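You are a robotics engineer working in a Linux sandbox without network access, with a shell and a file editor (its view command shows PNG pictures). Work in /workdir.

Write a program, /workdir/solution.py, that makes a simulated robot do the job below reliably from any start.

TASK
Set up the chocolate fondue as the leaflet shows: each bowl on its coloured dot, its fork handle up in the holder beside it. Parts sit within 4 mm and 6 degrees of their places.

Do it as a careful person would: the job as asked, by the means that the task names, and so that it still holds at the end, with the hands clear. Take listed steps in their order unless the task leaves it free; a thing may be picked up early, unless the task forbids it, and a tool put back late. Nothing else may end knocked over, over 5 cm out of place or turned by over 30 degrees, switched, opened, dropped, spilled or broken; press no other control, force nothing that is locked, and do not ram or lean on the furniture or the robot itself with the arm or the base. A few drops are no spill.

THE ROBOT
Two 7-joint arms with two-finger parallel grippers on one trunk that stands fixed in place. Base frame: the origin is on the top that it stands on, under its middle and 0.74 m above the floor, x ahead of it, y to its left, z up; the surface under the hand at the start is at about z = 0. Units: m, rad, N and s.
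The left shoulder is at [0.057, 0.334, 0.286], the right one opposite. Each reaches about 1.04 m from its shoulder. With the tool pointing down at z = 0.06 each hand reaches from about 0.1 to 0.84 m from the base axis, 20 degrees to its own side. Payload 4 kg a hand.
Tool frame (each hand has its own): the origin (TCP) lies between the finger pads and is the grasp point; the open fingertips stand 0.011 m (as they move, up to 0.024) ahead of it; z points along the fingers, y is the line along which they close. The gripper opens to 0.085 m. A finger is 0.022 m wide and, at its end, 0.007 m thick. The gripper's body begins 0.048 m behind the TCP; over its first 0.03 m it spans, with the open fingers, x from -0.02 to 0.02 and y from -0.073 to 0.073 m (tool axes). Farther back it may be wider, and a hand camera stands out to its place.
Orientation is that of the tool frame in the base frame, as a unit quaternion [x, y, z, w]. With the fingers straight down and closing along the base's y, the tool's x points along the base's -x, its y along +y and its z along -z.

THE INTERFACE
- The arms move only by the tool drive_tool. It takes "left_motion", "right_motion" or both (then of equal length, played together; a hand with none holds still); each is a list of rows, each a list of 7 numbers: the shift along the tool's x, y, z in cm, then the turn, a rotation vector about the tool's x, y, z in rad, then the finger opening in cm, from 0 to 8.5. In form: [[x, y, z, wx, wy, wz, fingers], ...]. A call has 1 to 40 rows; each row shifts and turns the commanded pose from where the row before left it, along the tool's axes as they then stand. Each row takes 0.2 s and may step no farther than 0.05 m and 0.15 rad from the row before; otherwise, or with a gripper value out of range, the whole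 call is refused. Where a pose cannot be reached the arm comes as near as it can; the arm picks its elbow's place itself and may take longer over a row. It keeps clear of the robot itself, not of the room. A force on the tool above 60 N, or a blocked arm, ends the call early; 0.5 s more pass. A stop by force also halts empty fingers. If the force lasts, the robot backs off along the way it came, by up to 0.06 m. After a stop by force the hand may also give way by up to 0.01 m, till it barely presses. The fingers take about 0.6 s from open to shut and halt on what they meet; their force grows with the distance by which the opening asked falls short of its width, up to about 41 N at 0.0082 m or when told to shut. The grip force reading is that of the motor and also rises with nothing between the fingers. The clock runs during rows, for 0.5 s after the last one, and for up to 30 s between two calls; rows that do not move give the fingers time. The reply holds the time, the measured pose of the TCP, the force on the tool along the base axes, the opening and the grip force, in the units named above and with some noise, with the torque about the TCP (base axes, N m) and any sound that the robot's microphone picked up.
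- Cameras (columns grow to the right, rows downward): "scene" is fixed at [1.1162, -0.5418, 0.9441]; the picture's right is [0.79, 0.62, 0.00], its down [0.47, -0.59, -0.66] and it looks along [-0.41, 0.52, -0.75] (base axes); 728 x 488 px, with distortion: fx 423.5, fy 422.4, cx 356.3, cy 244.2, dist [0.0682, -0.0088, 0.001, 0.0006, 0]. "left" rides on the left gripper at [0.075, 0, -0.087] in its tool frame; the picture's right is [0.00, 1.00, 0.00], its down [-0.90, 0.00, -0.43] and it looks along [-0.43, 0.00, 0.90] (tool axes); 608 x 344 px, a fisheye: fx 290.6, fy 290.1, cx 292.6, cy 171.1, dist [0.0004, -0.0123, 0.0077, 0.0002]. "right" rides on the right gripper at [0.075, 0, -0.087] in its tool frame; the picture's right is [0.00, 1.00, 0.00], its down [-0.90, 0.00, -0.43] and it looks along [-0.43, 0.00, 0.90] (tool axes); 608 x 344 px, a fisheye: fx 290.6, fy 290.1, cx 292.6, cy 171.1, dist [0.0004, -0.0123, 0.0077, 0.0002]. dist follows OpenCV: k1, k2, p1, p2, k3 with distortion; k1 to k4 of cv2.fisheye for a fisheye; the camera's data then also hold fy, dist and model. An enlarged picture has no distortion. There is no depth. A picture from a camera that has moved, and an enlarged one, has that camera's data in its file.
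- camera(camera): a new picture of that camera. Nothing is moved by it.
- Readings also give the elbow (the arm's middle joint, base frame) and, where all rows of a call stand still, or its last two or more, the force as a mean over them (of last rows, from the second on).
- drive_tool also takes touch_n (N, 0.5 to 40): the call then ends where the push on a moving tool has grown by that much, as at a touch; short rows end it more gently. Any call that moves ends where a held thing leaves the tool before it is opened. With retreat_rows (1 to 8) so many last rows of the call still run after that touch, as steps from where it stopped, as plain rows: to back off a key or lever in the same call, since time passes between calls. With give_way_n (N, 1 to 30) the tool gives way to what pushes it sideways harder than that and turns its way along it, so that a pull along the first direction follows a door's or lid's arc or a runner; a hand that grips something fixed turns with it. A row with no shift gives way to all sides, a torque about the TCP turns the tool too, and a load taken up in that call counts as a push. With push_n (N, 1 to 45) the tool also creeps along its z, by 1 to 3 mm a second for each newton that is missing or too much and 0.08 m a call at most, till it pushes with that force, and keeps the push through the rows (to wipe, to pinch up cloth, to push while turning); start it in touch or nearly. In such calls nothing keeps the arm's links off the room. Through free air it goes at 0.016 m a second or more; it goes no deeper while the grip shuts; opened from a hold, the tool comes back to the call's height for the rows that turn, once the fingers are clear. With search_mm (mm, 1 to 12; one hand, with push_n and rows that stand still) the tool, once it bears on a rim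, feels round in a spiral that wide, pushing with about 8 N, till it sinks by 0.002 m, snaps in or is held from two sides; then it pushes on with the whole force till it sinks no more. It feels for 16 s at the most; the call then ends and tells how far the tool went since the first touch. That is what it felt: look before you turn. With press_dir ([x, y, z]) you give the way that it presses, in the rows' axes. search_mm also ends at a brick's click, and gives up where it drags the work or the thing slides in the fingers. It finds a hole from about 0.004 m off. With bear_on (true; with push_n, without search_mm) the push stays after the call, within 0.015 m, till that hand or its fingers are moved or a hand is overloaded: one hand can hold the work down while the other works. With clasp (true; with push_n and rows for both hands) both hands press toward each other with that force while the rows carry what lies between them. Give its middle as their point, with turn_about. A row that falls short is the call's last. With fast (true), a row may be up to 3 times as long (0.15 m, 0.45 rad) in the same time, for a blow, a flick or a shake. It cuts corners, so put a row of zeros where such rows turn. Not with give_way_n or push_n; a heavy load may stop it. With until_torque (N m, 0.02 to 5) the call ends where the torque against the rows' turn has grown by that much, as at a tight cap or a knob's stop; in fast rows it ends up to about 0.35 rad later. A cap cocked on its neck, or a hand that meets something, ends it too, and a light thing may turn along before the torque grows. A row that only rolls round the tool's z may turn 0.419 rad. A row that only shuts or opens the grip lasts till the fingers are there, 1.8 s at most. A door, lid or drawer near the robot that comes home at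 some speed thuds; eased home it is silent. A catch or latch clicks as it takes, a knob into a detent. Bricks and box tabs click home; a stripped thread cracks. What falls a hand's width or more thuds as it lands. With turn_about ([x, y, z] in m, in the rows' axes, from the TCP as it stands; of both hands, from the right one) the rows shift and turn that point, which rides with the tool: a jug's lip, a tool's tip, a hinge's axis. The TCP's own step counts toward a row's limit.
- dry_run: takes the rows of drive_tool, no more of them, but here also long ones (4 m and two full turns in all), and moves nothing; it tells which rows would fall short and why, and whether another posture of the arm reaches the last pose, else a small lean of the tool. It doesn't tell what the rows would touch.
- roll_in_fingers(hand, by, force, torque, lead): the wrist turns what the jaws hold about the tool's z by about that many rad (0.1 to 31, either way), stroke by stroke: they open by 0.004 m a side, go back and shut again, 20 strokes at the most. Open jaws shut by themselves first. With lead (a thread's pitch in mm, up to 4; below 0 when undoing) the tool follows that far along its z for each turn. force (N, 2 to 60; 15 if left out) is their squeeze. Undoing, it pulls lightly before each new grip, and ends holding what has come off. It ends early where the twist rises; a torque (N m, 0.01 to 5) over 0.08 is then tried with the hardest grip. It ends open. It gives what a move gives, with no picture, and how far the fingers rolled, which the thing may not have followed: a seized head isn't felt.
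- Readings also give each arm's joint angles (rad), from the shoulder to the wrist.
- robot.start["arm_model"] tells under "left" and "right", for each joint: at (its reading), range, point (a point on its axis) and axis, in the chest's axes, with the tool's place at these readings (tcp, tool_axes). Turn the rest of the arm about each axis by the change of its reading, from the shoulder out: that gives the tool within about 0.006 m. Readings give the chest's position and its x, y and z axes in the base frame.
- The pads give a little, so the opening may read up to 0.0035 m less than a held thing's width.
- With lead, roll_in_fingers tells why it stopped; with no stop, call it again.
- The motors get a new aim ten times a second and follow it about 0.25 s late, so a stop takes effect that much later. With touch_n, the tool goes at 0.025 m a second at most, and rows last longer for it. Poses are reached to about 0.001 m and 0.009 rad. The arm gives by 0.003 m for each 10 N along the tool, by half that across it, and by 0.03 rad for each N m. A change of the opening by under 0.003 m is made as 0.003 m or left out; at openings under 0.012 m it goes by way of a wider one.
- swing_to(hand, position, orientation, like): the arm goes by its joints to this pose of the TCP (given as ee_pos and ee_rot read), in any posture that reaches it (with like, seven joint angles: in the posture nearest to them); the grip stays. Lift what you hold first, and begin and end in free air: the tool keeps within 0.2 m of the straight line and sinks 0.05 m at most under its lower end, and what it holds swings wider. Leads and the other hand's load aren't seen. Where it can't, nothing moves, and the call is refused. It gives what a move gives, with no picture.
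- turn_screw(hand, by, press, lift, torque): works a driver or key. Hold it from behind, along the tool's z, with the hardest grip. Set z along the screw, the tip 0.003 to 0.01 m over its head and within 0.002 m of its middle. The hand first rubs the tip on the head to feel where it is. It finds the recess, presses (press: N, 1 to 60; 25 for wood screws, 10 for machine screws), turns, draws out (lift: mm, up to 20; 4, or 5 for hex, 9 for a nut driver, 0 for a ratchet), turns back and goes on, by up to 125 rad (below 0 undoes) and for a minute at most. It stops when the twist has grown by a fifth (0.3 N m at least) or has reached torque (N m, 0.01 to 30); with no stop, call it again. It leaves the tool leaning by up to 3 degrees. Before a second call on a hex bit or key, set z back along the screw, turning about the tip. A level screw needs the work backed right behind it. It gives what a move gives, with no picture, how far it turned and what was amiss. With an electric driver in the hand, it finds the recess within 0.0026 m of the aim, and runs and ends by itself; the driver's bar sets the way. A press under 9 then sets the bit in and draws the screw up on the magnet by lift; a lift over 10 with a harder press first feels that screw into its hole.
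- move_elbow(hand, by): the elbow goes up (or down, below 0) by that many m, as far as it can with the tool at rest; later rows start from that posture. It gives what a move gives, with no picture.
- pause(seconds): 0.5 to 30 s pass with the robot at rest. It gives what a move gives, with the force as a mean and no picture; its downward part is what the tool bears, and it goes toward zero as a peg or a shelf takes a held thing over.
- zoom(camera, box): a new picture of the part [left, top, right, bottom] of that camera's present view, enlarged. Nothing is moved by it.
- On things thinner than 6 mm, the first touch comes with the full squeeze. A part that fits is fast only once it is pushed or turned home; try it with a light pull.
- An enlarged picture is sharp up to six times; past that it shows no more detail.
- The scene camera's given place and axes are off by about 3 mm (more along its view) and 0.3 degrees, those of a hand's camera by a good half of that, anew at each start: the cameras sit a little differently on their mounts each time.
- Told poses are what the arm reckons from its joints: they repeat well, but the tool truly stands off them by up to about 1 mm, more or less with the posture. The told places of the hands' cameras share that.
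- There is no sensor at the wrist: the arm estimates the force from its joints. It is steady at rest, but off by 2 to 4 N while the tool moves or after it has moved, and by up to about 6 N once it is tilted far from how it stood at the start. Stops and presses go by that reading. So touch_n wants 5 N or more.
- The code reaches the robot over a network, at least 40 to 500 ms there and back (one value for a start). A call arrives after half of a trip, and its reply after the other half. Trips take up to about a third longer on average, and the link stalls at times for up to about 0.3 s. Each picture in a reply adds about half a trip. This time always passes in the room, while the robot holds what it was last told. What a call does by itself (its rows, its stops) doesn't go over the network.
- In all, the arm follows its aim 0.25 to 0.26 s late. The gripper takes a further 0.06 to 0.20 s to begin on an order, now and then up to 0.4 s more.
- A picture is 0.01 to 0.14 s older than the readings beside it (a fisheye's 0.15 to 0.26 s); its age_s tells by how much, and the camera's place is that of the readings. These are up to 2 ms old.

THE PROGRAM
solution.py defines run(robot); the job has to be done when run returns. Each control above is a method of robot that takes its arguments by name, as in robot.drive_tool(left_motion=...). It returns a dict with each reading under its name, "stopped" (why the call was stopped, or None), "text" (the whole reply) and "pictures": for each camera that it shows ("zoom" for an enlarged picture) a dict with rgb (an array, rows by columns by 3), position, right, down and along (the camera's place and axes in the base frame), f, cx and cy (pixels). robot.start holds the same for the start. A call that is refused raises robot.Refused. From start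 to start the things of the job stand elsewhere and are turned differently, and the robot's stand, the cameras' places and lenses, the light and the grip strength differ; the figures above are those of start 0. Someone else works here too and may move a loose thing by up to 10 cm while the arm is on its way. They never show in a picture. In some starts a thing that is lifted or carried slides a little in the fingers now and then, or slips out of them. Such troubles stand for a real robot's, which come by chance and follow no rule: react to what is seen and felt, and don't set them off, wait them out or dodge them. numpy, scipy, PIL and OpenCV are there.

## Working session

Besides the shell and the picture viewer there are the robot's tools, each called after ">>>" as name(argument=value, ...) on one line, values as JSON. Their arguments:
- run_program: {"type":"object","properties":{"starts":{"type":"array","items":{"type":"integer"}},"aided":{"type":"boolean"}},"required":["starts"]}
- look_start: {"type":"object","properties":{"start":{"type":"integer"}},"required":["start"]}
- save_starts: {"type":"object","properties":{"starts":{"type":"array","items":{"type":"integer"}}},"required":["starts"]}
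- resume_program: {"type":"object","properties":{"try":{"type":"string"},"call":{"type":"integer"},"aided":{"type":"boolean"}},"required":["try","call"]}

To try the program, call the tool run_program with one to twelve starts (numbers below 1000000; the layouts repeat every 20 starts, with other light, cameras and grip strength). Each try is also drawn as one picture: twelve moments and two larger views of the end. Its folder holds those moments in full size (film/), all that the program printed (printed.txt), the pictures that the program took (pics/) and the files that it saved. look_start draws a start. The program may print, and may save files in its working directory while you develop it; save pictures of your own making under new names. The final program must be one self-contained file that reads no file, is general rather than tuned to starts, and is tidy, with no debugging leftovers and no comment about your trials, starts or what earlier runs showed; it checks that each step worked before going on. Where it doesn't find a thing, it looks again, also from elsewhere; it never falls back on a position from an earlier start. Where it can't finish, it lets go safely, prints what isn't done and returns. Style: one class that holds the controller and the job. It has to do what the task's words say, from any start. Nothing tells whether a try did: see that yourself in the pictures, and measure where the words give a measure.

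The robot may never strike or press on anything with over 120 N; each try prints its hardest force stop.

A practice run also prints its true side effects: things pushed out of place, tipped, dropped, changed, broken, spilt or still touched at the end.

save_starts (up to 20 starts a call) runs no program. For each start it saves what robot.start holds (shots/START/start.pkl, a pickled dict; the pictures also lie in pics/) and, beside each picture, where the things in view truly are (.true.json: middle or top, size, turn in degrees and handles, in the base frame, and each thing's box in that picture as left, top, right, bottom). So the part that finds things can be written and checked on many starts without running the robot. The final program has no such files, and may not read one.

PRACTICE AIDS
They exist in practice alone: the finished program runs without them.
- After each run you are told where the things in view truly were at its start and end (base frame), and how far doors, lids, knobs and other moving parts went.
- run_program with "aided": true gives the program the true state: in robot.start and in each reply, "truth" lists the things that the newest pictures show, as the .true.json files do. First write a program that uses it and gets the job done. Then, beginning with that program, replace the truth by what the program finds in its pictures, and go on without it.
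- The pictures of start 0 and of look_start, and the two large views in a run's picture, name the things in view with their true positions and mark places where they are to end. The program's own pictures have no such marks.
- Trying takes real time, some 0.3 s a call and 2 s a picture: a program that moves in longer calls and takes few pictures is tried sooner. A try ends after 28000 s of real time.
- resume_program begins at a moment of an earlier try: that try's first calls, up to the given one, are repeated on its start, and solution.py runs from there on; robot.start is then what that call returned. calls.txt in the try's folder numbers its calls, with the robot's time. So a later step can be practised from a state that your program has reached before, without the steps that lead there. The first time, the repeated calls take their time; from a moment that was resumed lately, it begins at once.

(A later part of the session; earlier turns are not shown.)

```bash
cd /workdir && ls . src scratch runs && wc -l src/*.py && cat src/d_parts.py && cat scratch/forkexp.py scratch/mk.py scratch/dev.py build.py
```

```text
.:
build.py
pics
runs
scratch
shots
solution.py
src
start0

runs:
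002_start0
003_start0
004_start0
005_start0
006_start0
007_start0
008_start0
009_start0
010_start0
011_start1
011_start14
012_start1
013_start1

scratch:
P.pkl
a.png
b.png
ba.py
base.py
c.png
camfix_r0.npy
dev.py
forkexp.py
kin.py
m2.py
meas.py
mk.py
scenes0.png
scenes1.png
scenes2.png
src_008
sub.py
t1.py
t2.py
t3.py
t4.py
t5.py
t6.py
t7.py
vt.py

src:
a_shapes.py
b_vision.py
c_body.py
d_parts.py
e_job.py
  229 src/a_shapes.py
  284 src/b_vision.py
  193 src/c_body.py
   71 src/d_parts.py
  645 src/e_job.py
 1422 total


# ---------------------------------------------------------------- the parts and their places

def grip(height, ahead, lean=0.0, offset=0.0, bearing=0.0, flip=0.0):
    """A tool pose in a part's axes; the pads touch at a height and offset, so many mm ahead of the TCP."""
    touch = about(2, bearing) @ rigid([0, offset * MM, height * MM]) @ about(2, flip)
    return touch @ DOWN @ about(1, lean) @ along(2, -ahead * MM)


def lying_grip(height, past, lean, width, **more):
    """A grip on a lying part, with the fingertips so many mm below its axis."""
    slant = abs(np.pi / 2 - abs(lean))
    return grip(height, fingertip(width * MM) / MM - (past - 11 * np.sin(slant)) / np.cos(slant), lean, **more)


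def make_part(shape, place, depth, width, opening, grips, squeeze=0, turns=24, radius=None, needs=()):
    """A part with its place on the board, how deep it goes in there, and its grips, each with a cost."""
    return dict(shape=shape, place=rigid(np.multiply(place, MM)), depth=depth * MM, width=width * MM,
                opening=opening * MM, squeeze=squeeze * MM, turns=about(2, full_turn(turns)), needs=needs,
                grips=np.array([pose for pose, _ in grips]), costs=np.array([cost for _, cost in grips]),
                balls=tube_balls(shape["tubes"]), radius=radius)


def make_parts():
    """The parts in the leaflet's order."""
    slants, flips = (-0.8, 0.8), (0, np.pi)
    parts = {"tealight": make_part(
        TEALIGHT, (0, 0, BOARD_TOP), 6, 37.5, 52, squeeze=32, grips=[(grip(12, 18.5), 0)]
        + [(grip(12, 20, lean), 1) for lean in (-0.17, 0.17)] + [(lying_grip(13, 4, lean, 38), 4) for lean in slants])}
    legs = ["leg 1", "leg 2", "leg 3"]
    for name, at in zip(legs, SOCKETS):
        parts[name] = make_part(
            LEG, (*at, BOARD_TOP), 16, 12, 26, grips=[(grip(62, 11, lean), 3 * abs(lean)) for lean in (0, -0.17, 0.17, -0.35)]
            + [(lying_grip(62, 5, lean, 12), 4 + lean) for lean in slants])
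    parts["ring"] = make_part(
        RING, (0, 0, 93), 12, 7.3, 26, turns=3, needs=legs, grips=[
            (grip(5, 20.5, lean, 44.6, np.radians(bearing - 90), flip), 6 * abs(lean) + abs(bearing) / 50)
            for bearing in (-22.5, -7.5, 7.5, 22.5) for flip in flips for lean in (0, -0.1, 0.1)])
    parts["pot"] = make_part(
        POT, (0, 0, 74), 28, 9, 28, needs=["ring"],
        grips=[(grip(50, 12, lean, 44, 0, flip), 8 * abs(lean)) for flip in flips for lean in (0, -0.17, 0.17)]
        + [(lying_grip(54, 10, lean, 9, offset=44, flip=flip), 4) for lean in slants for flip in flips])
    for colour, at in DOTS.items():
        parts[colour + " bowl"] = make_part(
            bowl_shape(colour), (*at, BOARD_TOP), 5, 56, 68, squeeze=49,
            grips=[(grip(24, 9, lean), 2 * abs(lean)) for lean in (0, -0.17, 0.17, -0.35)]
            + [(lying_grip(24, 9, lean, 56), 4) for lean in slants])
    for colour, at in HOLDERS.items():
        parts[colour + " fork"] = make_part(
            fork_shape(colour), (*at, BOARD_TOP), 45, 11.7, 18,
            grips=[(lying_grip(height, 5.5, np.pi / 2 - slant, 12), 2 * abs(slant - 0.07) + (158 - height) / 40)
                   for height in (158, 135, 115) for slant in (-0.12, 0, 0.12)] + [(grip(160, 10), 3)])
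    return parts


PARTS = make_parts()
FORKS = [colour + " fork" for colour in HOLDERS]
SHAPES = {"board": BOARD, "pot tray": POT_TRAY, "fork tray": FORK_TRAY,
          **{name: part["shape"] for name, part in PARTS.items()}}
KITS = {"right": ["pot tray", *list(PARTS)[:6]], "left": ["fork tray", *list(PARTS)[6:]]}

# A fork has play in its holder. Set against the far wall from foot to mouth, it stays upright when let go.
FORK_REST = rigid([2.8 * MM, 0, 0], [0, 0.012, 0])

# Room that is kept free: the table, the leaflet that leans back behind the board, and the table's far ends.
TABLE = make_solid(boxes=[(500, 0, -50, 900, 1200, 50)]
                   + [(500, side * 850, 0, 600, 300, 70) for side in (-1, 1)]
                   + [(200, side * 850, 0, 220, 260, 280) for side in (-1, 1)])
LEAFLET = make_solid(boxes=[(-168, 0, -80, 168, 330, 80)])
LEAFLET_PLACE = rigid([-0.11, 0, 0], [0, np.radians(54), 0])
def run(robot):
    st=robot.start; S={}
    def note(r):
        S['T']=rigid(r['left_ee_pos'],Rotation.from_quat(r['left_ee_rot']).as_rotvec()); S['r']=r
    note(st); T=S['T']; ahead=T[:3,2]*[1,1,0]; ahead/=length(ahead); side=np.cross([0,0,1],ahead); A=np.array([ahead,side,[0,0,1]])
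    def drive(path,op,**k):
        steps=invert(np.concatenate([S['T'][None],path[:-1]]))@path
        rows=np.c_[100*steps[:,:3,3],turn_of(steps),np.full(len(path),op)]
        r=robot.drive_tool(left_motion=rows.tolist(),**k); note(r); print(' d',np.round(A@(S['T']-T)[:3,3]*1000,1),np.round(np.degrees(A@turn_of(S['T']@invert(T))),1),np.round(A@r['left_contact_force'],1),r['left_grip_width'],(r['stopped'] or '')[:18])
    def look(tag):
        r=robot.camera(camera='scene')
        for t in r.get('truth',[]):
            if 'red fondue fork' in t['name']: print(tag,np.round(A@(np.array(t['centre'])-[.556,-.080,0])*1000,1),t['tilt'],t['yaw'],t['foot_top_z'])
    foot=T[:3,3]+0.0185*T[:3,2]; foot[2]=0.026
    def at(f,s,up,tilt): return rigid(foot+A.T@[f*MM,s*MM,(up-8)*MM],np.radians(tilt)*side)@rigid(-foot)@T
    def go(f,s,up,tilt,op=0,pace=.003,**k): drive(stretch(S['T'],at(f,s,up,tilt),pace),op,**k)
    def still(op,n=1,**k): drive(np.tile(S['T'],(n,1,1)),op,**k)
    def back(op): drive(stretch(S['T'],S['T']@along(2,-0.045),0.012),op)
    exec(SCRIPT)
import sys
src=''.join(open(f'/workdir/src/{n}.py').read() for n in ['a_shapes','b_vision','c_body','d_parts'])
open('/workdir/solution.py','w').write(src+'\n'+sys.argv[2]+'\n'+open('/workdir/scratch/'+sys.argv[1]).read())
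import pickle, time, traceback, copy
STOP_AFTER=None; ONLY=None
LOG=open('log.txt','w'); VIEWS=[]; MEAS=[]; TRUTH={}; NOW=[0]; CALLS=[0]; T0=time.time()
def log(*a): print('%6.1f #%d'%(NOW[0],CALLS[0]),*a,file=LOG,flush=True)
def r_(x,n=1): return np.round(np.asarray(x,float),n).tolist()
class Spy:
    def __init__(s,r): s.r=r; s.start=r.start; s.Refused=r.Refused
    def __getattr__(s,k):
        def f(**kw):
            CALLS[0]+=1
            try: rep=getattr(s.r,k)(**kw)
            except s.r.Refused as e: log('REFUSED',k,str(e)[:200]); CALLS[0]-=0; raise
            NOW[0]=rep.get('time_s',NOW[0])
            if rep.get('truth'): TRUTH['last']=rep['truth']
            if rep.get('stopped'): log('   stopped:',rep['stopped'][:110])
            for l in rep['text'].split('\n'):
                if any(w in l for w in ('sound','heard','thud','short','microphone')): log('   TEXT',l[:200])
            s.last=rep; return rep
        return f
def truth_err(name,pose):
    key={'board':'fondue board','tealight':'tealight','ring':'pot ring','pot':'fondue pot'}.get(name) or ('black leg' if 'leg' in name else name.replace(' bowl',' dip bowl').replace(' fork',' fondue fork'))
    sh=SHAPES[name]; c=apply(pose,((sh['low']+sh['high'])/2)[None])[0]
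    ts=[t for t in TRUTH.get('last',[]) if key in t['name']]
    if not ts: return ''
    t=min(ts,key=lambda t:length(np.array(t['centre'])-c)); return 'err%s tilt %s'%(r_((c-t['centre'])*1000),t['tilt'])
def wrapm(name,after=None,before=None):
    f=getattr(Fondue,name)
    def g(self,*a,**k):
        if before: before(self,*a,**k)
        t=time.process_time(); r=f(self,*a,**k)
        if after: after(self,r,time.process_time()-t,*a,**k)
        return r
    setattr(Fondue,name,g)
def _pic(self,v,dt,hand,*a,**k):
    v['id']=len(VIEWS); d={k:x for k,x in v.items() if k not in('maps','free')}; d.update(width=self.width[hand],mount=self.mount[hand],tool=dict(self.tool),truth=TRUTH.get('last'),call=CALLS[0]); VIEWS.append(d)
wrapm('picture',_pic)
def _meas(self,r,dt,name,views,guess,spread,pivot=None):
    d=invert(guess)@r['pose']; MEAS.append(dict(name=name,views=[v['id'] for v in views],guess=guess,spread=spread,pivot=pivot,result=r,pose=dict(self.pose)))
    log('  m%d'%(len(MEAS)-1),name,[v['id'] for v in views],'e%.2f p%.2f s%.2f'%(r['edge'],r['paint'],r['shown']),'d',r_((r['pose'][:3,3]-guess[:3,3])*1000),r_(np.degrees(turn_of(r['pose']@invert(guess)))),truth_err(name,r['pose']))
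wrapm('measure',_meas)
wrapm('spot',lambda self,r,dt,name,*a,**k: log(' spot',name,r,'%.1fs'%dt,r and r_(self.pose[name][:3,3]*1000)))
wrapm('calibrate',lambda self,r,dt,h: log('calib',h,r_((invert(self.told_mount[h])@self.mount[h])[:3,3]*1000,2),r_(np.degrees(turn_of(invert(self.told_mount[h])@self.mount[h])),2),r_(self.pose['board'][:3,3]*1000),r_(np.degrees(turn_of(self.pose['board'])),2)))
def _drive(self,r,dt,h,path,**k):
    e=path[-1]@invert(self.tool[h]); log('   drive',h[0],len(path),k or '',r_(self.tool[h][:3,3]*1000,0),'err',r_((self.tool[h][:3,3]-path[-1][:3,3])*1000),'%.3f'%length(turn_of(e)),'w%.1f'%(self.width[h]*1000),'F',self.robot.last[h+'_contact_force'],r_(self.angles[h]) if len(path)>14 and not k else '')
wrapm('drive',_drive)
wrapm('raise_elbow',lambda self,r,dt,h: log('   elbow',h,r_(self.angles[h],2)))
wrapm('plan_pick',lambda self,r,dt,h,n,room: log(' plan',h,n,'%.1fs'%dt,r and ('lean',r_(np.degrees(np.arccos(-r[0][2,2]))),'x',r_((self.pose[n]@r[0])[:3,0],2))))
for _n in ('install','find','put','check','pick'): wrapm(_n,None,(lambda _n: lambda self,*a: log(_n.upper(),*a))(_n))
_print=print
def print(*a,**k):
    _print(*a,**k)
    if 'file' not in k: log('PRINT',*a)
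def run(robot):
    job=Fondue(Spy(robot))
    try:
        if STOP_AFTER=='ready': job.get_ready()
        else:
            if ONLY:
                for n in list(PARTS):
                    if not any(o in n for o in ONLY): PARTS[n]['needs']=['never']
            job.work()
    except Exception: print(traceback.format_exc()[-900:])
    finally:
        for v in VIEWS: v['rgb']=cv2.imencode('.png',v['rgb'])[1]
        pickle.dump(dict(views=VIEWS,meas=MEAS,pose=job.pose),open('dev.pkl','wb')); log('real',time.time()-T0,'cpu',time.process_time())
import sys
src=''.join(open(f'/workdir/src/{n}.py').read() for n in ['a_shapes','b_vision','c_body','d_parts','e_job'])
if len(sys.argv)>1: src+='\n\n'+open('/workdir/scratch/dev.py').read()+'\n'+'\n'.join(sys.argv[2:])+'\n'
open('/workdir/solution.py','w').write(src)
```

```bash
cd /workdir && sed -n 1,420p src/e_job.py
```

```text
# ---------------------------------------------------------------- the controller and the job

HOVER = 0.07        # the hand looks at a part from so far before it grips
LIFT = 0.055        # and lifts it straight up by so much
ROOM = 0.015        # kept around the hand and its load on the way
SAG = 0.02          # kept under the load besides, since it may slide in the fingers
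FULL_OPENING = 0.085
LONGEST_REACH = 0.724


class Fondue:
    """Keeps a model of what stands on the table, plans the arms' ways through it, and does the job."""

    def __init__(self, robot):
        start = robot.start
        chest = axes_pose(start["chest position"], start["chest axes"])
        self.robot = robot
        self.tool, self.angles, self.width = {}, {}, {}
        self.note(start)
        self.arm = {hand: make_arm(start["arm_model"][hand], chest) for hand in HANDS}
        self.told_mount = {hand: invert(self.tool[hand]) @ told_pose(start["pictures"][hand]) for hand in HANDS}
        self.mount = dict(self.told_mount)
        self.cast = {hand: colour_cast(start["pictures"][hand]["rgb"]) for hand in HANDS}
        self.opening = {hand: FULL_OPENING for hand in HANDS}
        self.held = {hand: None for hand in HANDS}
        self.grasp = {}         # the held part's pose in the tool's axes
        self.source = {}        # where it was taken from
        self.pose = {}          # where each thing that isn't held was last seen
        self.done = set()
        self.missed = set()     # not seen again where it was

    # ------------------------------------------------------------ moving

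    def note(self, reply):
        for hand in HANDS:
            turn = Rotation.from_quat(reply[hand + "_ee_rot"]).as_rotvec()
            self.tool[hand] = rigid(reply[hand + "_ee_pos"], turn)
            self.angles[hand] = np.array(reply[hand + "_joint angles"])
            self.width[hand] = reply[hand + "_grip_width"]
        return reply["stopped"]

    def drive(self, hand, path, **options):
        """Send the tool along poses, one a row. Tells why it stopped early, or None."""
        steps = invert(np.concatenate([self.tool[hand][None], path[:-1]])) @ path
        rows = np.c_[100 * steps[:, :3, 3], turn_of(steps), np.full(len(path), 100 * self.opening[hand])]
        for first in range(0, len(rows), 40):
            stopped = self.note(self.robot.drive_tool(**{hand + "_motion": rows[first:first + 40].tolist()}, **options))
            name = self.held[hand]
            if name and self.width[hand] < PARTS[name]["width"] - 0.0045:
                self.pose[name], self.held[hand] = self.held_pose(hand), None
                self.missed.add(name)
                raise RuntimeError(f"the {name} slipped out")
            if stopped:
                return stopped
        return None

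    def straight(self, hand, goal, pace=0.02, **options):
        return self.drive(hand, stretch(self.tool[hand], goal, pace), **options)

    def set_fingers(self, hand, opening):
        if opening != self.opening[hand]:
            self.opening[hand] = opening
            self.drive(hand, self.tool[hand][None])

    def held_pose(self, hand):
        return self.tool[hand] @ self.grasp[self.held[hand]]

    def solids(self, hand, without=None):
        """All that a hand may run into, or that may hide something from it."""
        other = OTHER[hand]
        behind = self.pose["board"][0, 3] if "board" in self.pose else 0.58
        found = [(TABLE, np.eye(4)), (LEAFLET, along(0, behind) @ LEAFLET_PLACE),
                 (make_solid(boxes=hand_boxes(self.width[other])), self.tool[other])]
        corners = links(self.arm[other], self.angles[other][None])[0][0]
        for a, b in zip(corners, corners[1:]):
            found.append((make_solid([(0, 0, 0, 48, -20, length(b - a) / MM + 20)]), pointing(a, b - a)))
        found += [(SHAPES[name], pose) for name, pose in self.pose.items() if name != without]
        if self.held[other] not in (None, without):
            found.append((SHAPES[self.held[other]], self.held_pose(other)))
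        return found

    def clearance(self, hand, poses, width=None, without=None):
        """The least gap between the gripper and anything else, for each tool pose."""
        balls = box_balls(hand_boxes(self.width[hand] if width is None else width) * MM)
        return (gaps(self.solids(hand, without), apply(poses, balls[:, :3])) - balls[:, 3]).min(-1)

    def way_gaps(self, hand, poses):
        """The same for the gripper together with its load, also if that should sag."""
        least, name = self.clearance(hand, poses), self.held[hand]
        for sag in (0, SAG) if name else ():
            balls = PARTS[name]["balls"]
            centres = apply(along(2, -sag) @ poses @ self.grasp[name], balls[:, :3])
            least = np.minimum(least, (gaps(self.solids(hand), centres) - balls[:, 3]).min(-1) + sag / 2)
        return least

    def wrist_reach(self, hand, poses):
        return poses[..., :3, 3] - 0.31 * poses[..., :3, 2] - self.arm[hand]["points"][1]

    def awkwardness(self, hand, poses):
        """A cost for tool poses that stretch or fold the arm or twist the wrist; endless out of reach."""
        wrist = self.wrist_reach(hand, poses)
        reach = length(wrist)
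        outward = (poses[..., :2, 0] * wrist[..., :2]).sum(-1) / length(wrist[..., :2])
        cost = 60 * np.maximum(reach - 0.69, 0) + 10 * np.maximum(0.4 - reach, 0) + 2 * np.maximum(-0.4 - outward, 0)
        return np.where(reach < LONGEST_REACH, cost, np.inf)

    def effort(self, hand, poses):
        """A cost for the way to tool poses, higher where the direct way would strain the arm."""
        flat = poses.reshape(-1, 4, 4)
        angles = np.tile(self.angles[hand], (len(flat), 1))
        for _ in range(12):
            angles = approach(self.arm[hand], angles, flat)[0]
        distance, angle = apart(self.tool[hand], poses)
        return 2 * distance + 0.25 * angle + np.clip(8 * (strain(angles) - 0.9), 0, 1.2).reshape(distance.shape)

    def raised(self, hand, pose, height):
        """A tool pose lifted to a height, and drawn in toward the shoulder as far as that needs."""
        pose = along(2, max(height - pose[2, 3], 0)) @ pose
        wrist = self.wrist_reach(hand, pose)
        level = np.sqrt(max(0.705 ** 2 - wrist[2] ** 2, 0.01))
        return rigid([*wrist[:2] * min(level / length(wrist[:2]) - 1, 0), 0]) @ pose

    def ways(self, hand, goal):
        """Paths to a tool pose, the plainest first: straight, by ever greater heights, then with the wrist turned over."""
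        start, arm = self.tool[hand], self.arm[hand]
        pace = 0.03 if self.held[hand] else 0.045
        heights = max(start[2, 3], goal[2, 3]) + np.array([0, 0.03, 0.06, 0.1, 0.15, 0.21, 0.28])
        corners = [(start, goal)] + [(self.raised(hand, start, z), self.raised(hand, goal, z)) for z in heights[heights < 0.5]]
        for by_joints, (first, last) in itertools.product((False, True), corners):
            up, down = stretch(start, first, pace), stretch(last, goal, pace)
            if by_joints:
                angles = follow(arm, self.angles[hand], up)
                ends = postures(arm, last) if angles is not None else []
                middles = [sweep(arm, angles[-1], end, pace) for end in ends]
            else:
                middles = [stretch(first, last, pace, long_way) for long_way in (False, True)]
            for middle in middles:
                yield np.concatenate([up, middle, down])

    def route(self, hand, goal, room=ROOM):
        """A free way to a tool pose that the arm can follow, with its last joint angles; or None.

        Near its ends, a way needs no more room than there is at those ends.
        """
        arm, solids = self.arm[hand], self.solids(hand)
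        for path in self.ways(hand, goal):
            trail = follow(arm, self.angles[hand], path)
            if trail is None or room == ROOM and strain(trail[-1]) > 1:
                continue
            gap = gaps(solids, links(arm, trail)[1]).min(1)
            if gap.min() < min(0.042 + room, gap[0] - 0.002):
                continue
            fine = refined(np.concatenate([self.tool[hand][None], path]))
            gap = self.way_gaps(hand, fine)
            gone = np.r_[0, np.cumsum(np.dot([1, 0.1], apart(fine[:-1], fine[1:])))]
            ends = np.minimum(gap[0] + 6 * room * gone, gap[-1] + 6 * room * (gone[-1] - gone))
            if (gap > np.minimum(room, ends) - 0.002).all():
                return path, trail[-1]
        return None

    def take_way(self, hand, goals):
        """Go to the first of some tool poses to which there is a way. Tells which one it was, or None."""
        for room in (ROOM, ROOM / 3):
            for index, goal in enumerate(goals):
                way = self.route(hand, goal, room)
                if way:
                    self.go(hand, way[0])
                    return index
            self.raise_elbow(hand)
        return None

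    def travel(self, hand, goals):
        """The same, if need be after the other hand has made room, or by way of the own parking place."""
        index = self.take_way(hand, goals)
        for mover in (OTHER[hand], hand):
            if index is None and len(goals) and (mover == hand or not self.held[mover]):
                self.take_way(mover, self.parking(mover))
                index = self.take_way(hand, goals)
        if index is None:
            raise RuntimeError(f"the {hand} arm finds no free way")
        return index

    def go(self, hand, path):
        stopped = self.drive(hand, path)
        if stopped or apart(self.tool[hand], path[-1])[0] > 0.01:
            raise RuntimeError(f"the {hand} arm was held up on its way ({stopped})")

    def raise_elbow(self, hand):
        """Bring an elbow that has drifted outward back up."""
        if abs(self.angles[hand][2]) > 0.5:
            try:
                self.note(self.robot.move_elbow(hand=hand, by=0.3))
            except self.robot.Refused:
                pass

    def parking(self, hand):
        """Tool poses out of the way, the nearest first."""
        spots = rigid([0.42, 0.42 * SIDE[hand], 0.3]) @ about(2, full_turn(12)) @ DOWN
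        return spots[np.argsort(self.awkwardness(hand, spots) + self.effort(hand, spots))[:6]]

    def park(self, hand):
        spots = self.parking(hand)
        if apart(self.tool[hand], spots[0])[0] > 0.03:
            self.travel(hand, spots)
            self.raise_elbow(hand)

    # ------------------------------------------------------------ looking

    def picture(self, hand, point=None, radius=None):
        """A hand camera's picture: all of it, or enlarged to so many metres around a point."""
        lens = self.robot.start["pictures"][hand]
        if radius is None:
            picture = self.robot.camera(camera=hand)["pictures"][hand]
        else:
            ahead = apply(invert(self.tool[hand] @ self.mount[hand]), point[None])[0]
            size = np.array(lens["rgb"].shape[1::-1])
            half = np.clip(lens["f"] * np.arctan2(radius, length(ahead)), 52, size[1] / 2)
            centre = np.clip(pixels(lens, ahead), half, size - half)
            box = np.r_[centre - half, centre + half].astype(int).tolist()
            picture = self.robot.zoom(camera=hand, box=box)["pictures"]["zoom"]
        self.tool[hand] = told_pose(picture) @ invert(self.told_mount[hand])
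        view = dict(picture, hand=hand, pose=self.tool[hand] @ self.mount[hand], cast=self.cast[hand], maps={},
                    blur=0.7 if radius is None else 1.0)
        view["free"] = hand_mask(view, self.width[hand], self.mount[hand])
        return view

    def sight_lines(self, hand, eyes, points, name):
        """Which of the points of a thing can be seen from each eye, with all else in the way."""
        solids = self.solids(hand, name)[2:]
        if self.held[hand] not in (None, name):
            solids.append((SHAPES[self.held[hand]], self.held_pose(hand)))
        rays = eyes[..., None, :] - points
        reach = length(rays)[..., None]
        steps = np.minimum(np.r_[2:30:2.5, 30:260:7] * MM, 0.9 * reach) / reach
        return gaps(solids, points[:, None] + steps[..., None] * rays[..., None, :], 0.002).min(-1) > 0

    def measure(self, name, views, guess, spread, pivot=None):
        """Fit a thing near a guess, leaving out what other things hide of it."""
        shape, trimmed = SHAPES[name], []
        for view in views:
            points = apply(guess, outline(shape, view, (invert(view["pose"]) @ guess)[None])[0][0])
            trimmed.append(dict(view, in_sight=self.sight_lines(view["hand"], view["pose"][:3, 3], points, name)))
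        return fit(shape, trimmed, guess, spread, pivot)

    def go_and_look(self, hand, points, distance, unlike=(), name=None, sideways=False):
        """Bring a camera to where it sees the points, from another side than in the earlier views."""
        point = points.mean(0)
        leans = (-0.6, -0.3, 1.0, 1.25) if sideways else (-0.3, 0, 0.2, 0.45)
        tools = (about(2, full_turn(18))[:, None] @ DOWN @ about(1, np.array(leans))).reshape(-1, 4, 4)
        sights = (tools @ self.mount[hand] @ about(0, 0.17))[:, :3, 2]
        eyes = point - distance * sights
        tools[:, :3, 3] = eyes - apply(tools, self.mount[hand][None, :3, 3])[:, 0]
        cost = self.awkwardness(hand, tools) + self.effort(hand, tools)
        cost[self.clearance(hand, tools, FULL_OPENING) < ROOM] = np.inf
        cost += 8 * (1 - self.sight_lines(hand, eyes, points, name).mean(-1))
        for view in unlike:
            earlier = point - view["pose"][:3, 3]
            if sideways:
                cost += 8 * np.maximum(abs(np.cos(np.arctan2(*sights.T[:2]) - np.arctan2(*earlier[:2]))) - 0.5, 0)
            else:
                cost += 12 * np.maximum(0.5 - length(sights - earlier / length(earlier)), 0)
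        order = np.argsort(cost)[:10]
        self.travel(hand, tools[order[np.isfinite(cost[order])]])
        self.set_fingers(hand, FULL_OPENING)

    def move_board(self, pose):
        change = pose @ invert(self.pose.get("board", pose))
        self.pose["board"] = pose
        for name in self.done:
            self.pose[name] = change @ self.pose[name]

    def spot(self, name, views, point, heights, lying=False):
        """Search the pictures for a thing around a point. Tells whether it is there, and notes its pose."""
        shape, finds = SHAPES[name], []
        rests = [] if name in FORKS else [(np.eye(4), 1 if shape["round"] else 72)]
        if not rests or lying and name != "ring":
            rests.append((along(2, shape["high"][0]) @ about(1, np.pi / 2), 36))
        twins = [middle_of(shape, self.pose[twin]) for twin in self.pose
                 if twin != name and SHAPES[twin] is shape and twin not in self.missed]
        for view in views:
            for (rest, turns), height in itertools.product(rests, heights):
                for pose in scan(shape, view, along(2, height) @ rest, full_turn(turns), point):
                    if all(length(middle_of(shape, pose) - twin) > 0.01 for twin in twins):
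                        finds.append(self.measure(name, views, pose, leeway(shape, pose, 0.004, 0.005, 0.03, 0.04)))
            best = max(finds, key=lambda find: find["score"], default=None)
            if best and is_seen(best):
                if name == "board":
                    self.move_board(best["pose"])
                self.pose[name] = best["pose"]
                self.missed.discard(name)
                return True
        return False

    def survey(self, hand, point, distance=0.3):
        """Two pictures of the table around a point, from different sides."""
        views = []
        for _ in range(2):
            self.go_and_look(hand, np.array([point]), distance, views)
            views.append(self.picture(hand))
        return views

    def find(self, name):
        """Look for a thing where it was last, and then over all of the table."""
        last = middle_of(SHAPES[name], self.pose[name])[:2] if name in self.pose else np.array([0.5, 0])
        ahead = self.pose["board"][0, 3] if "board" in self.pose else 0.5
        spots = np.array([[ahead + x, y] for x in (-0.03, 0.12) for y in (-0.42, -0.21, 0, 0.21, 0.42)])
        for x, y in [last, *spots[np.argsort(length(spots - last))]]:
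            hand = "left" if y > 0 else "right"
            hand = OTHER[hand] if self.held[hand] else hand
            if not self.held[OTHER[hand]]:
                self.park(OTHER[hand])
            point = np.array([x, y, 0.02])
            heights = (0.0,) if name not in PARTS else (0.003, 0.018)
            if self.spot(name, self.survey(hand, point), point, heights, name in PARTS):
                return
        raise RuntimeError(f"the {name} is nowhere to be seen")

    def calibrate(self, hand):
        """Find how a camera sits on its mount, from pictures of the board with the hand turned three ways."""
        board, views, finds = self.pose["board"], [], []
        outward = board[:3, 3] - self.arm[hand]["points"][1]
        turns = np.array([-1.7, 0, 1.7]) * (-1 if self.angles[hand][6] > 0 else 1)
        for turn, height in zip(turns + np.arctan2(outward[1], outward[0]) + np.pi, (0.13, 0.24, 0.13)):
            self.travel(hand, [rigid([*board[:2, 3], height]) @ about(2, turn) @ DOWN])
            views.append(self.picture(hand, board[:3, 3], 0.2))
            finds.append(self.measure("board", views[-1:], board, [0.005, 0.005, 0.004, 0.005, 0.005, 0.02]))
        if not all(map(is_seen, finds)):
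            raise RuntimeError("the board is not where it was")
        board, fix = fit_mount(views, [find["pose"] for find in finds])
        self.mount[hand] = self.mount[hand] @ fix
        self.move_board(board)

    def locate(self, name, views, guess, spread, wide, pivot=None):
        """Fit a thing within a spread of a guess; or within a wide one, if it fits clearly better there."""
        near = self.measure(name, views, guess, spread, pivot)
        far = self.measure(name, views, guess, wide, pivot) if near["edge"] < 0.75 else near
        if far["score"] > near["score"] + 0.06:
            return self.measure(name, views, far["pose"], spread, pivot)
        return near

    def measure_board(self, views):
        """Bring the board's pose up to date. Tells whether it showed in the pictures."""
        spread = np.array([0.002, 0.002, 0.001, 0.002, 0.002, 0.008])
        find = self.locate("board", views, self.pose["board"], spread, spread * [12, 12, 1, 1, 1, 8])
        if find["edge"] > 0.42:
            self.move_board(find["pose"])
        return find["edge"] > 0.42

    def still_there(self, name, view, update=True):
        """Whether a picture shows a thing where it is thought to be, or None if it can't tell."""
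        shape, pose = SHAPES[name], self.pose[name]
        find = self.measure(name, [view], pose, leeway(shape, pose, 0.002, 0.001, 0.006, 0.025))
        if is_seen(find):
            self.pose[name] = find["pose"] if update else pose
            return True
        return None if find["shown"] < 0.6 else False

    # ------------------------------------------------------------ picking

    def place_of(self, name):
        """The poses in which a part is in its place."""
        return self.pose["board"] @ PARTS[name]["place"] @ PARTS[name]["turns"]

    def crowding(self, hand, name, poses, moves):
        """A cost for having the fingers around a part at tool poses, and for the moves that belong to that."""
        cost = np.maximum.reduce([self.awkwardness(hand, move) for move in [poses, *moves]])
        open_ = np.isfinite(cost)
        gap = np.minimum.reduce([self.clearance(hand, move[open_], PARTS[name]["opening"], name)
                                 for move in [poses, *moves]])
        cost[open_] += np.where(gap > -1.5 * MM, 3 * np.exp(-gap / 0.003) + np.exp(-gap / 0.015), np.inf)
        return cost

    def placing_cost(self, hand, name, places):
        ups = [along(2, up) @ places for up in (0.02, PARTS[name]["depth"] + SAG + 0.01)]
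        return self.crowding(hand, name, places, [*ups, drawn_back(places)])

    def plan_pick(self, hand, name, room):
        """A grip from which the part can also be put in its place, and the way to look at it; or None."""
        part = PARTS[name]
        grips = part["turns"][:, None] @ part["grips"]
        picks, places = self.pose[name] @ grips, self.place_of(name)[:, None] @ part["grips"]
        hovers = picks @ along(2, -HOVER)
        place_cost = self.placing_cost(hand, name, places)
        cost = np.where((abs(picks[..., 2, 1]) < 0.35) & (picks[..., 2, 2] < -0.55), part["costs"], np.inf)
        usable = np.isfinite(cost)
        moves = [picks @ along(2, -0.02), hovers, along(2, LIFT) @ picks]
        cost[usable] += self.crowding(hand, name, picks[usable], [move[usable] for move in moves])
        cost[usable] += np.where(self.clearance(hand, hovers[usable], FULL_OPENING) > 0.004, 0, np.inf)
        cost += place_cost.min(0) + self.effort(hand, hovers)
        for turn, style in zip(*np.unravel_index(np.argsort(cost, None)[:12], cost.shape)):
            way = np.isfinite(cost[turn, style]) and self.route(hand, hovers[turn, style], room)
            if not way:
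                continue
            down = follow(self.arm[hand], way[1], stretch(hovers[turn, style], picks[turn, style], 0.03))
            ends = places[np.argsort(place_cost[:, style])[:min(4, np.isfinite(place_cost[:, style]).sum())], style]
            if down is not None and any(len(postures(self.arm[hand], end)) for end in ends):
                return grips[turn, style], way[0]
        return None

    def reach_for(self, name):
        """Bring a hand over a part and see that it is there. Gives the hand and the grip."""
        for _ in range(4):
            if name in self.missed or name not in self.pose:
                self.find(name)
            first = "left" if self.pose[name][1, 3] > self.pose["board"][1, 3] else "right"
            for hand, room in itertools.product((first, OTHER[first]), (ROOM, ROOM / 3)):
                self.park(OTHER[hand])
                if room < ROOM:
                    self.park(hand)
                self.raise_elbow(hand)
                plan = self.plan_pick(hand, name, room)
                if plan:
                    break
            else:
                raise RuntimeError(f"there is no room to grip the {name}")
            self.go(hand, plan[1])
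            self.set_fingers(hand, FULL_OPENING)
            middle = middle_of(SHAPES[name], self.pose[name])
```

```bash
cd /workdir && sed -n 420,650p src/e_job.py
```

```text
            middle = middle_of(SHAPES[name], self.pose[name])
            view = self.picture(hand, middle, 0.12)
            near = [other for other in PARTS if other in self.pose and other not in self.done | self.missed
                    and length(middle_of(SHAPES[other], self.pose[other]) - middle) < 0.12]
            seen = {other: self.still_there(other, view) for other in near}
            gone = [other for other in near if seen[other] is False or other == name and not seen[other]]
            if not gone:
                return hand, plan[0]
            self.missed.update(gone)
            views = self.survey(hand, middle * [1, 1, 0] + [0, 0, 0.02])
            for other in gone:
                self.spot(other, views, middle, (0.003, 0.018), True)
        raise RuntimeError(f"the {name} doesn't stay where it was seen")

    def pick(self, name):
        part = PARTS[name]
        hand, held_at = self.reach_for(name)
        goal = self.pose[name] @ held_at
        self.set_fingers(hand, part["opening"])
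        blocked = self.straight(hand, goal @ along(2, -0.03)) or any(
            self.straight(hand, goal @ along(2, -back), 0.004, touch_n=9) for back in (0.012, 0))
        if not blocked or apart(self.tool[hand], goal)[0] < 0.002:
            self.set_fingers(hand, part["squeeze"])
        if abs(self.width[hand] - part["width"]) > 0.004:
            self.missed.add(name)
            raise RuntimeError(f"the fingers didn't close on the {name}")
        self.grasp[name] = invert(goal) @ self.pose.pop(name)
        self.held[hand] = name
        self.source[name] = self.held_pose(hand)
        self.straight(hand, along(2, LIFT) @ self.tool[hand], 0.012)
        return hand

    # ------------------------------------------------------------ placing

    def watch(self, hand, name, points, views):
        """Add a close picture of some points of a part, from a new side."""
        tall = name in FORKS or name == self.held[OTHER[hand]]
        self.go_and_look(hand, points, 0.27 if tall else 0.2, views, name, tall)
        views.append(self.picture(hand, points.mean(0), 0.12 if tall else 0.1))

    def measure_held(self, hand, name, mouth, from_outside):
        """See how the part sits in the fingers, and the board below it. Tells whether both showed."""
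        shape, pose, views = SHAPES[name], self.held_pose(hand), []
        foot = apply(invert(self.mount[hand]), self.grasp[name][None, :3, 3])[0]
        if from_outside or foot[1] > 0.25 * foot[2]:
            height = min(shape["high"][2], 0.1) / MM
            points = np.vstack([apply(pose, rod(0, height, 5) * MM), [mouth] * 2, mouth - [0, 0, 0.01]])
            for _ in range(2):
                self.watch(OTHER[hand], name, points, views)
            spread = np.array([0.003, 0.002, 0.002, 0.03, 0.04, 0.015])
        else:
            views.append(self.picture(hand, pose[:3, 3], 0.07 + shape["high"][0]))
            spread = np.array([0.002, 0.0007, 0.002, 0.012, 0.03, 0.012 if name != "ring" else 0.04])
        wide = np.maximum(spread, [0.01, 0.001, 0.012, 0.03, 0.15, 0.03])
        find = self.locate(name, views, pose, spread, wide, self.tool[hand] @ along(2, 0.015))
        if find["edge"] > 0.52:
            self.grasp[name] = invert(self.tool[hand]) @ find["pose"]
        if not self.measure_board(views):
            self.find("board")
            return False
        return find["edge"] > 0.52

    def carry(self, hand, name):
        """Bring the part over its place. Tells by which of its turns it goes in."""
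        above = along(2, PARTS[name]["depth"] + SAG + 0.008)
        places = self.place_of(name) @ invert(self.grasp[name])
        cost = self.placing_cost(hand, name, places) + self.effort(hand, above @ places)
        order = np.argsort(cost)[:8]
        order = order[np.isfinite(cost[order])]
        return order[self.travel(hand, above @ places[order])]

    def lower(self, hand, goal, heights, force):
        """Go down to some heights over a tool pose, one after the other, until something is touched."""
        return any(self.straight(hand, along(2, height) @ goal, 0.003, touch_n=force) for height in heights)

    def put(self, hand, name):
        """Set the held part into its place and let go."""
        depth, unseen, failures, turn = PARTS[name]["depth"], 0, 0, self.carry(hand, name)
        for _ in range(9):
            expected = self.place_of(name)[turn] @ invert(self.grasp[name])
            mouth = self.place_of(name)[turn][:3, 3] + [0, 0, depth]
            if not self.measure_held(hand, name, mouth, unseen % 2):
                unseen += 1
                turn = self.carry(hand, name)
                continue
            place, grasp = self.place_of(name)[turn], invert(self.grasp[name])
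            distance, angle = apart(expected, place @ grasp)
            if distance > 0.008 or angle > 0.1:
                turn = self.carry(hand, name)
                continue
            force, seated = 8 + 2 * failures, (place @ grasp)[2, 3]
            stopped = self.lower(hand, place @ grasp, depth + np.array([0.014, 0.008, 0.004]), force)
            if name in FORKS and not stopped:
                stopped = self.lower(hand, place @ grasp, [0.008], force)
                place = place @ about(2, np.pi * (grasp[0, 2] < 0)) @ FORK_REST @ about(2, np.pi * (grasp[0, 2] < 0))
                stopped = stopped or self.lower(hand, place @ grasp, [0.004], force)
            if not stopped:
                self.lower(hand, place @ grasp, [-0.005], force)
            if self.tool[hand][2, 3] < seated + min(0.45 * depth, 0.004):
                self.let_go(hand)
                return
            failures += 1
            self.straight(hand, along(2, seated + depth + SAG - self.tool[hand][2, 3]) @ self.tool[hand], 0.01)
        raise RuntimeError(f"the {name} doesn't go into its place")

    def let_go(self, hand):
        """Open the fingers as far as what is between them needs, and draw them back."""
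        name, opening = self.held[hand], min(max(self.opening[hand], self.width[hand] + 0.006), FULL_OPENING)
        if name:
            self.pose[name], self.held[hand] = self.held_pose(hand), None
            opening = PARTS[name]["opening"] + 0.012 * (self.tool[hand][2, 2] > -0.5)
        self.set_fingers(hand, opening)
        self.straight(hand, drawn_back(self.tool[hand]), 0.012)

    def is_placed(self, name):
        off = invert(self.place_of(name)) @ self.pose[name]
        off = off[np.argmin(length(turn_of(off)))]
        if name in FORKS:
            return length(apply(off, rod(45, 45, 1) * MM)[0] - [0, 0, 0.045]) < 0.006 and off[2, 2] > np.cos(0.105)
        return length(off[:3, 3]) < 0.0035 and off[2, 2] > np.cos(0.07)

    def check(self, hand, name):
        """Look from two or three sides whether a part stands in its place."""
        shape, views = SHAPES[name], []
        for count in (1, 2, 3):
            pose = self.pose[name]
            self.watch(hand, name, apply(pose, shape["edges"][::8, :3]), views)
            if count == 1:
                continue
            self.measure_board(views)
            pivot = pose @ along(2, PARTS[name]["depth"])
            spread, wide = leeway(shape, pose, 0.002, 0.002, 0.03, 0.03), leeway(shape, pose, 0.007, 0.004, 0.12, 0.3)
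            find = self.locate(name, views, pose, spread, wide, pivot)
            if is_seen(find):
                self.pose[name] = find["pose"]
                if self.is_placed(name):
                    return
        if not is_seen(find):
            self.missed.add(name)
        raise RuntimeError(f"the {name} doesn't stand in its place")

    # ------------------------------------------------------------ the job

    def recover(self):
        """Put down what is held where it was taken from, and draw the hands out of the work."""
        for hand in HANDS:
            name = self.held[hand]
            if name:
                back = self.source[name] @ invert(self.grasp[name])
                self.travel(hand, [along(2, LIFT) @ back])
                self.lower(hand, back, [-0.01], 8)
            if name or self.clearance(hand, self.tool[hand][None])[0] < 0.004:
                self.let_go(hand)

    def attempt(self, what, step, times):
        """Try a step until it works. Tells whether it did."""
        for _ in range(times):
            try:
                self.recover()
                step()
                return True
            except (RuntimeError, self.robot.Refused) as trouble:
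                print(f"{what}: {trouble}")
        return False

    def get_ready(self):
        self.find("board")
        for hand in ("left", "right"):
            self.park(OTHER[hand])
            self.raise_elbow(hand)
            self.calibrate(hand)
            point = self.pose["board"][:3, 3] + [0.07, 0.33 * SIDE[hand], 0.02]
            views = self.survey(hand, point)
            for name in KITS[hand]:
                self.spot(name, views, point, (0.0,) if name not in PARTS else (0.017,) if name in FORKS else (0.005,))

    def install(self, name):
        """Bring a part to its place, unless it seems to be there already, and check it."""
        if name in self.pose and name not in self.missed and self.is_placed(name):
            hand = "left" if self.pose[name][1, 3] > self.pose["board"][1, 3] else "right"
            self.park(OTHER[hand])
        else:
            hand = self.pick(name)
            self.put(hand, name)
        self.check(OTHER[hand] if name in FORKS and self.tool[hand][2, 2] > -0.5 else hand, name)
        self.done.add(name)

    def install_all(self):
        """Install the parts in their order. The forks begin on the right, as the hand reaches in from the left."""
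        forks = sorted(FORKS, key=lambda name: self.place_of(name)[0, 1, 3])
        for name in [name for name in PARTS if name not in FORKS] + forks:
            if name not in self.done and self.done.issuperset(PARTS[name]["needs"]):
                self.attempt(name, lambda: self.install(name), 5)

    def review(self):
        """Look over the board once more, and count as undone what has left its place since."""
        self.park("left")
        views = self.survey("right", self.pose["board"][:3, 3] + [0, 0, 0.06], 0.38)
        self.measure_board(views)
        for name in self.done.intersection(list(PARTS)[5:]):
            if False in [self.still_there(name, view, False) for view in views]:
                self.done.remove(name)

    def clear(self, hand):
        """Take a hand out of the work; what it could not put back is set down where it is."""
        if self.held[hand]:
            self.lower(hand, self.tool[hand], [-self.tool[hand][2, 3]], 8)
            self.let_go(hand)
        self.park(hand)

    def work(self):
        if self.attempt("getting ready", self.get_ready, 3):
            self.install_all()
            self.attempt("looking it over", self.review, 2)
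            self.install_all()
        for hand in HANDS:
            try:
                self.clear(hand)
            except (RuntimeError, self.robot.Refused) as trouble:
                print(f"clearing the {hand} hand: {trouble}")
        undone = [name for name in PARTS if name not in self.done]
        print("Not done: " + ", ".join(undone) if undone else "The fondue is set up.")


def run(robot):
    Fondue(robot).work()
```

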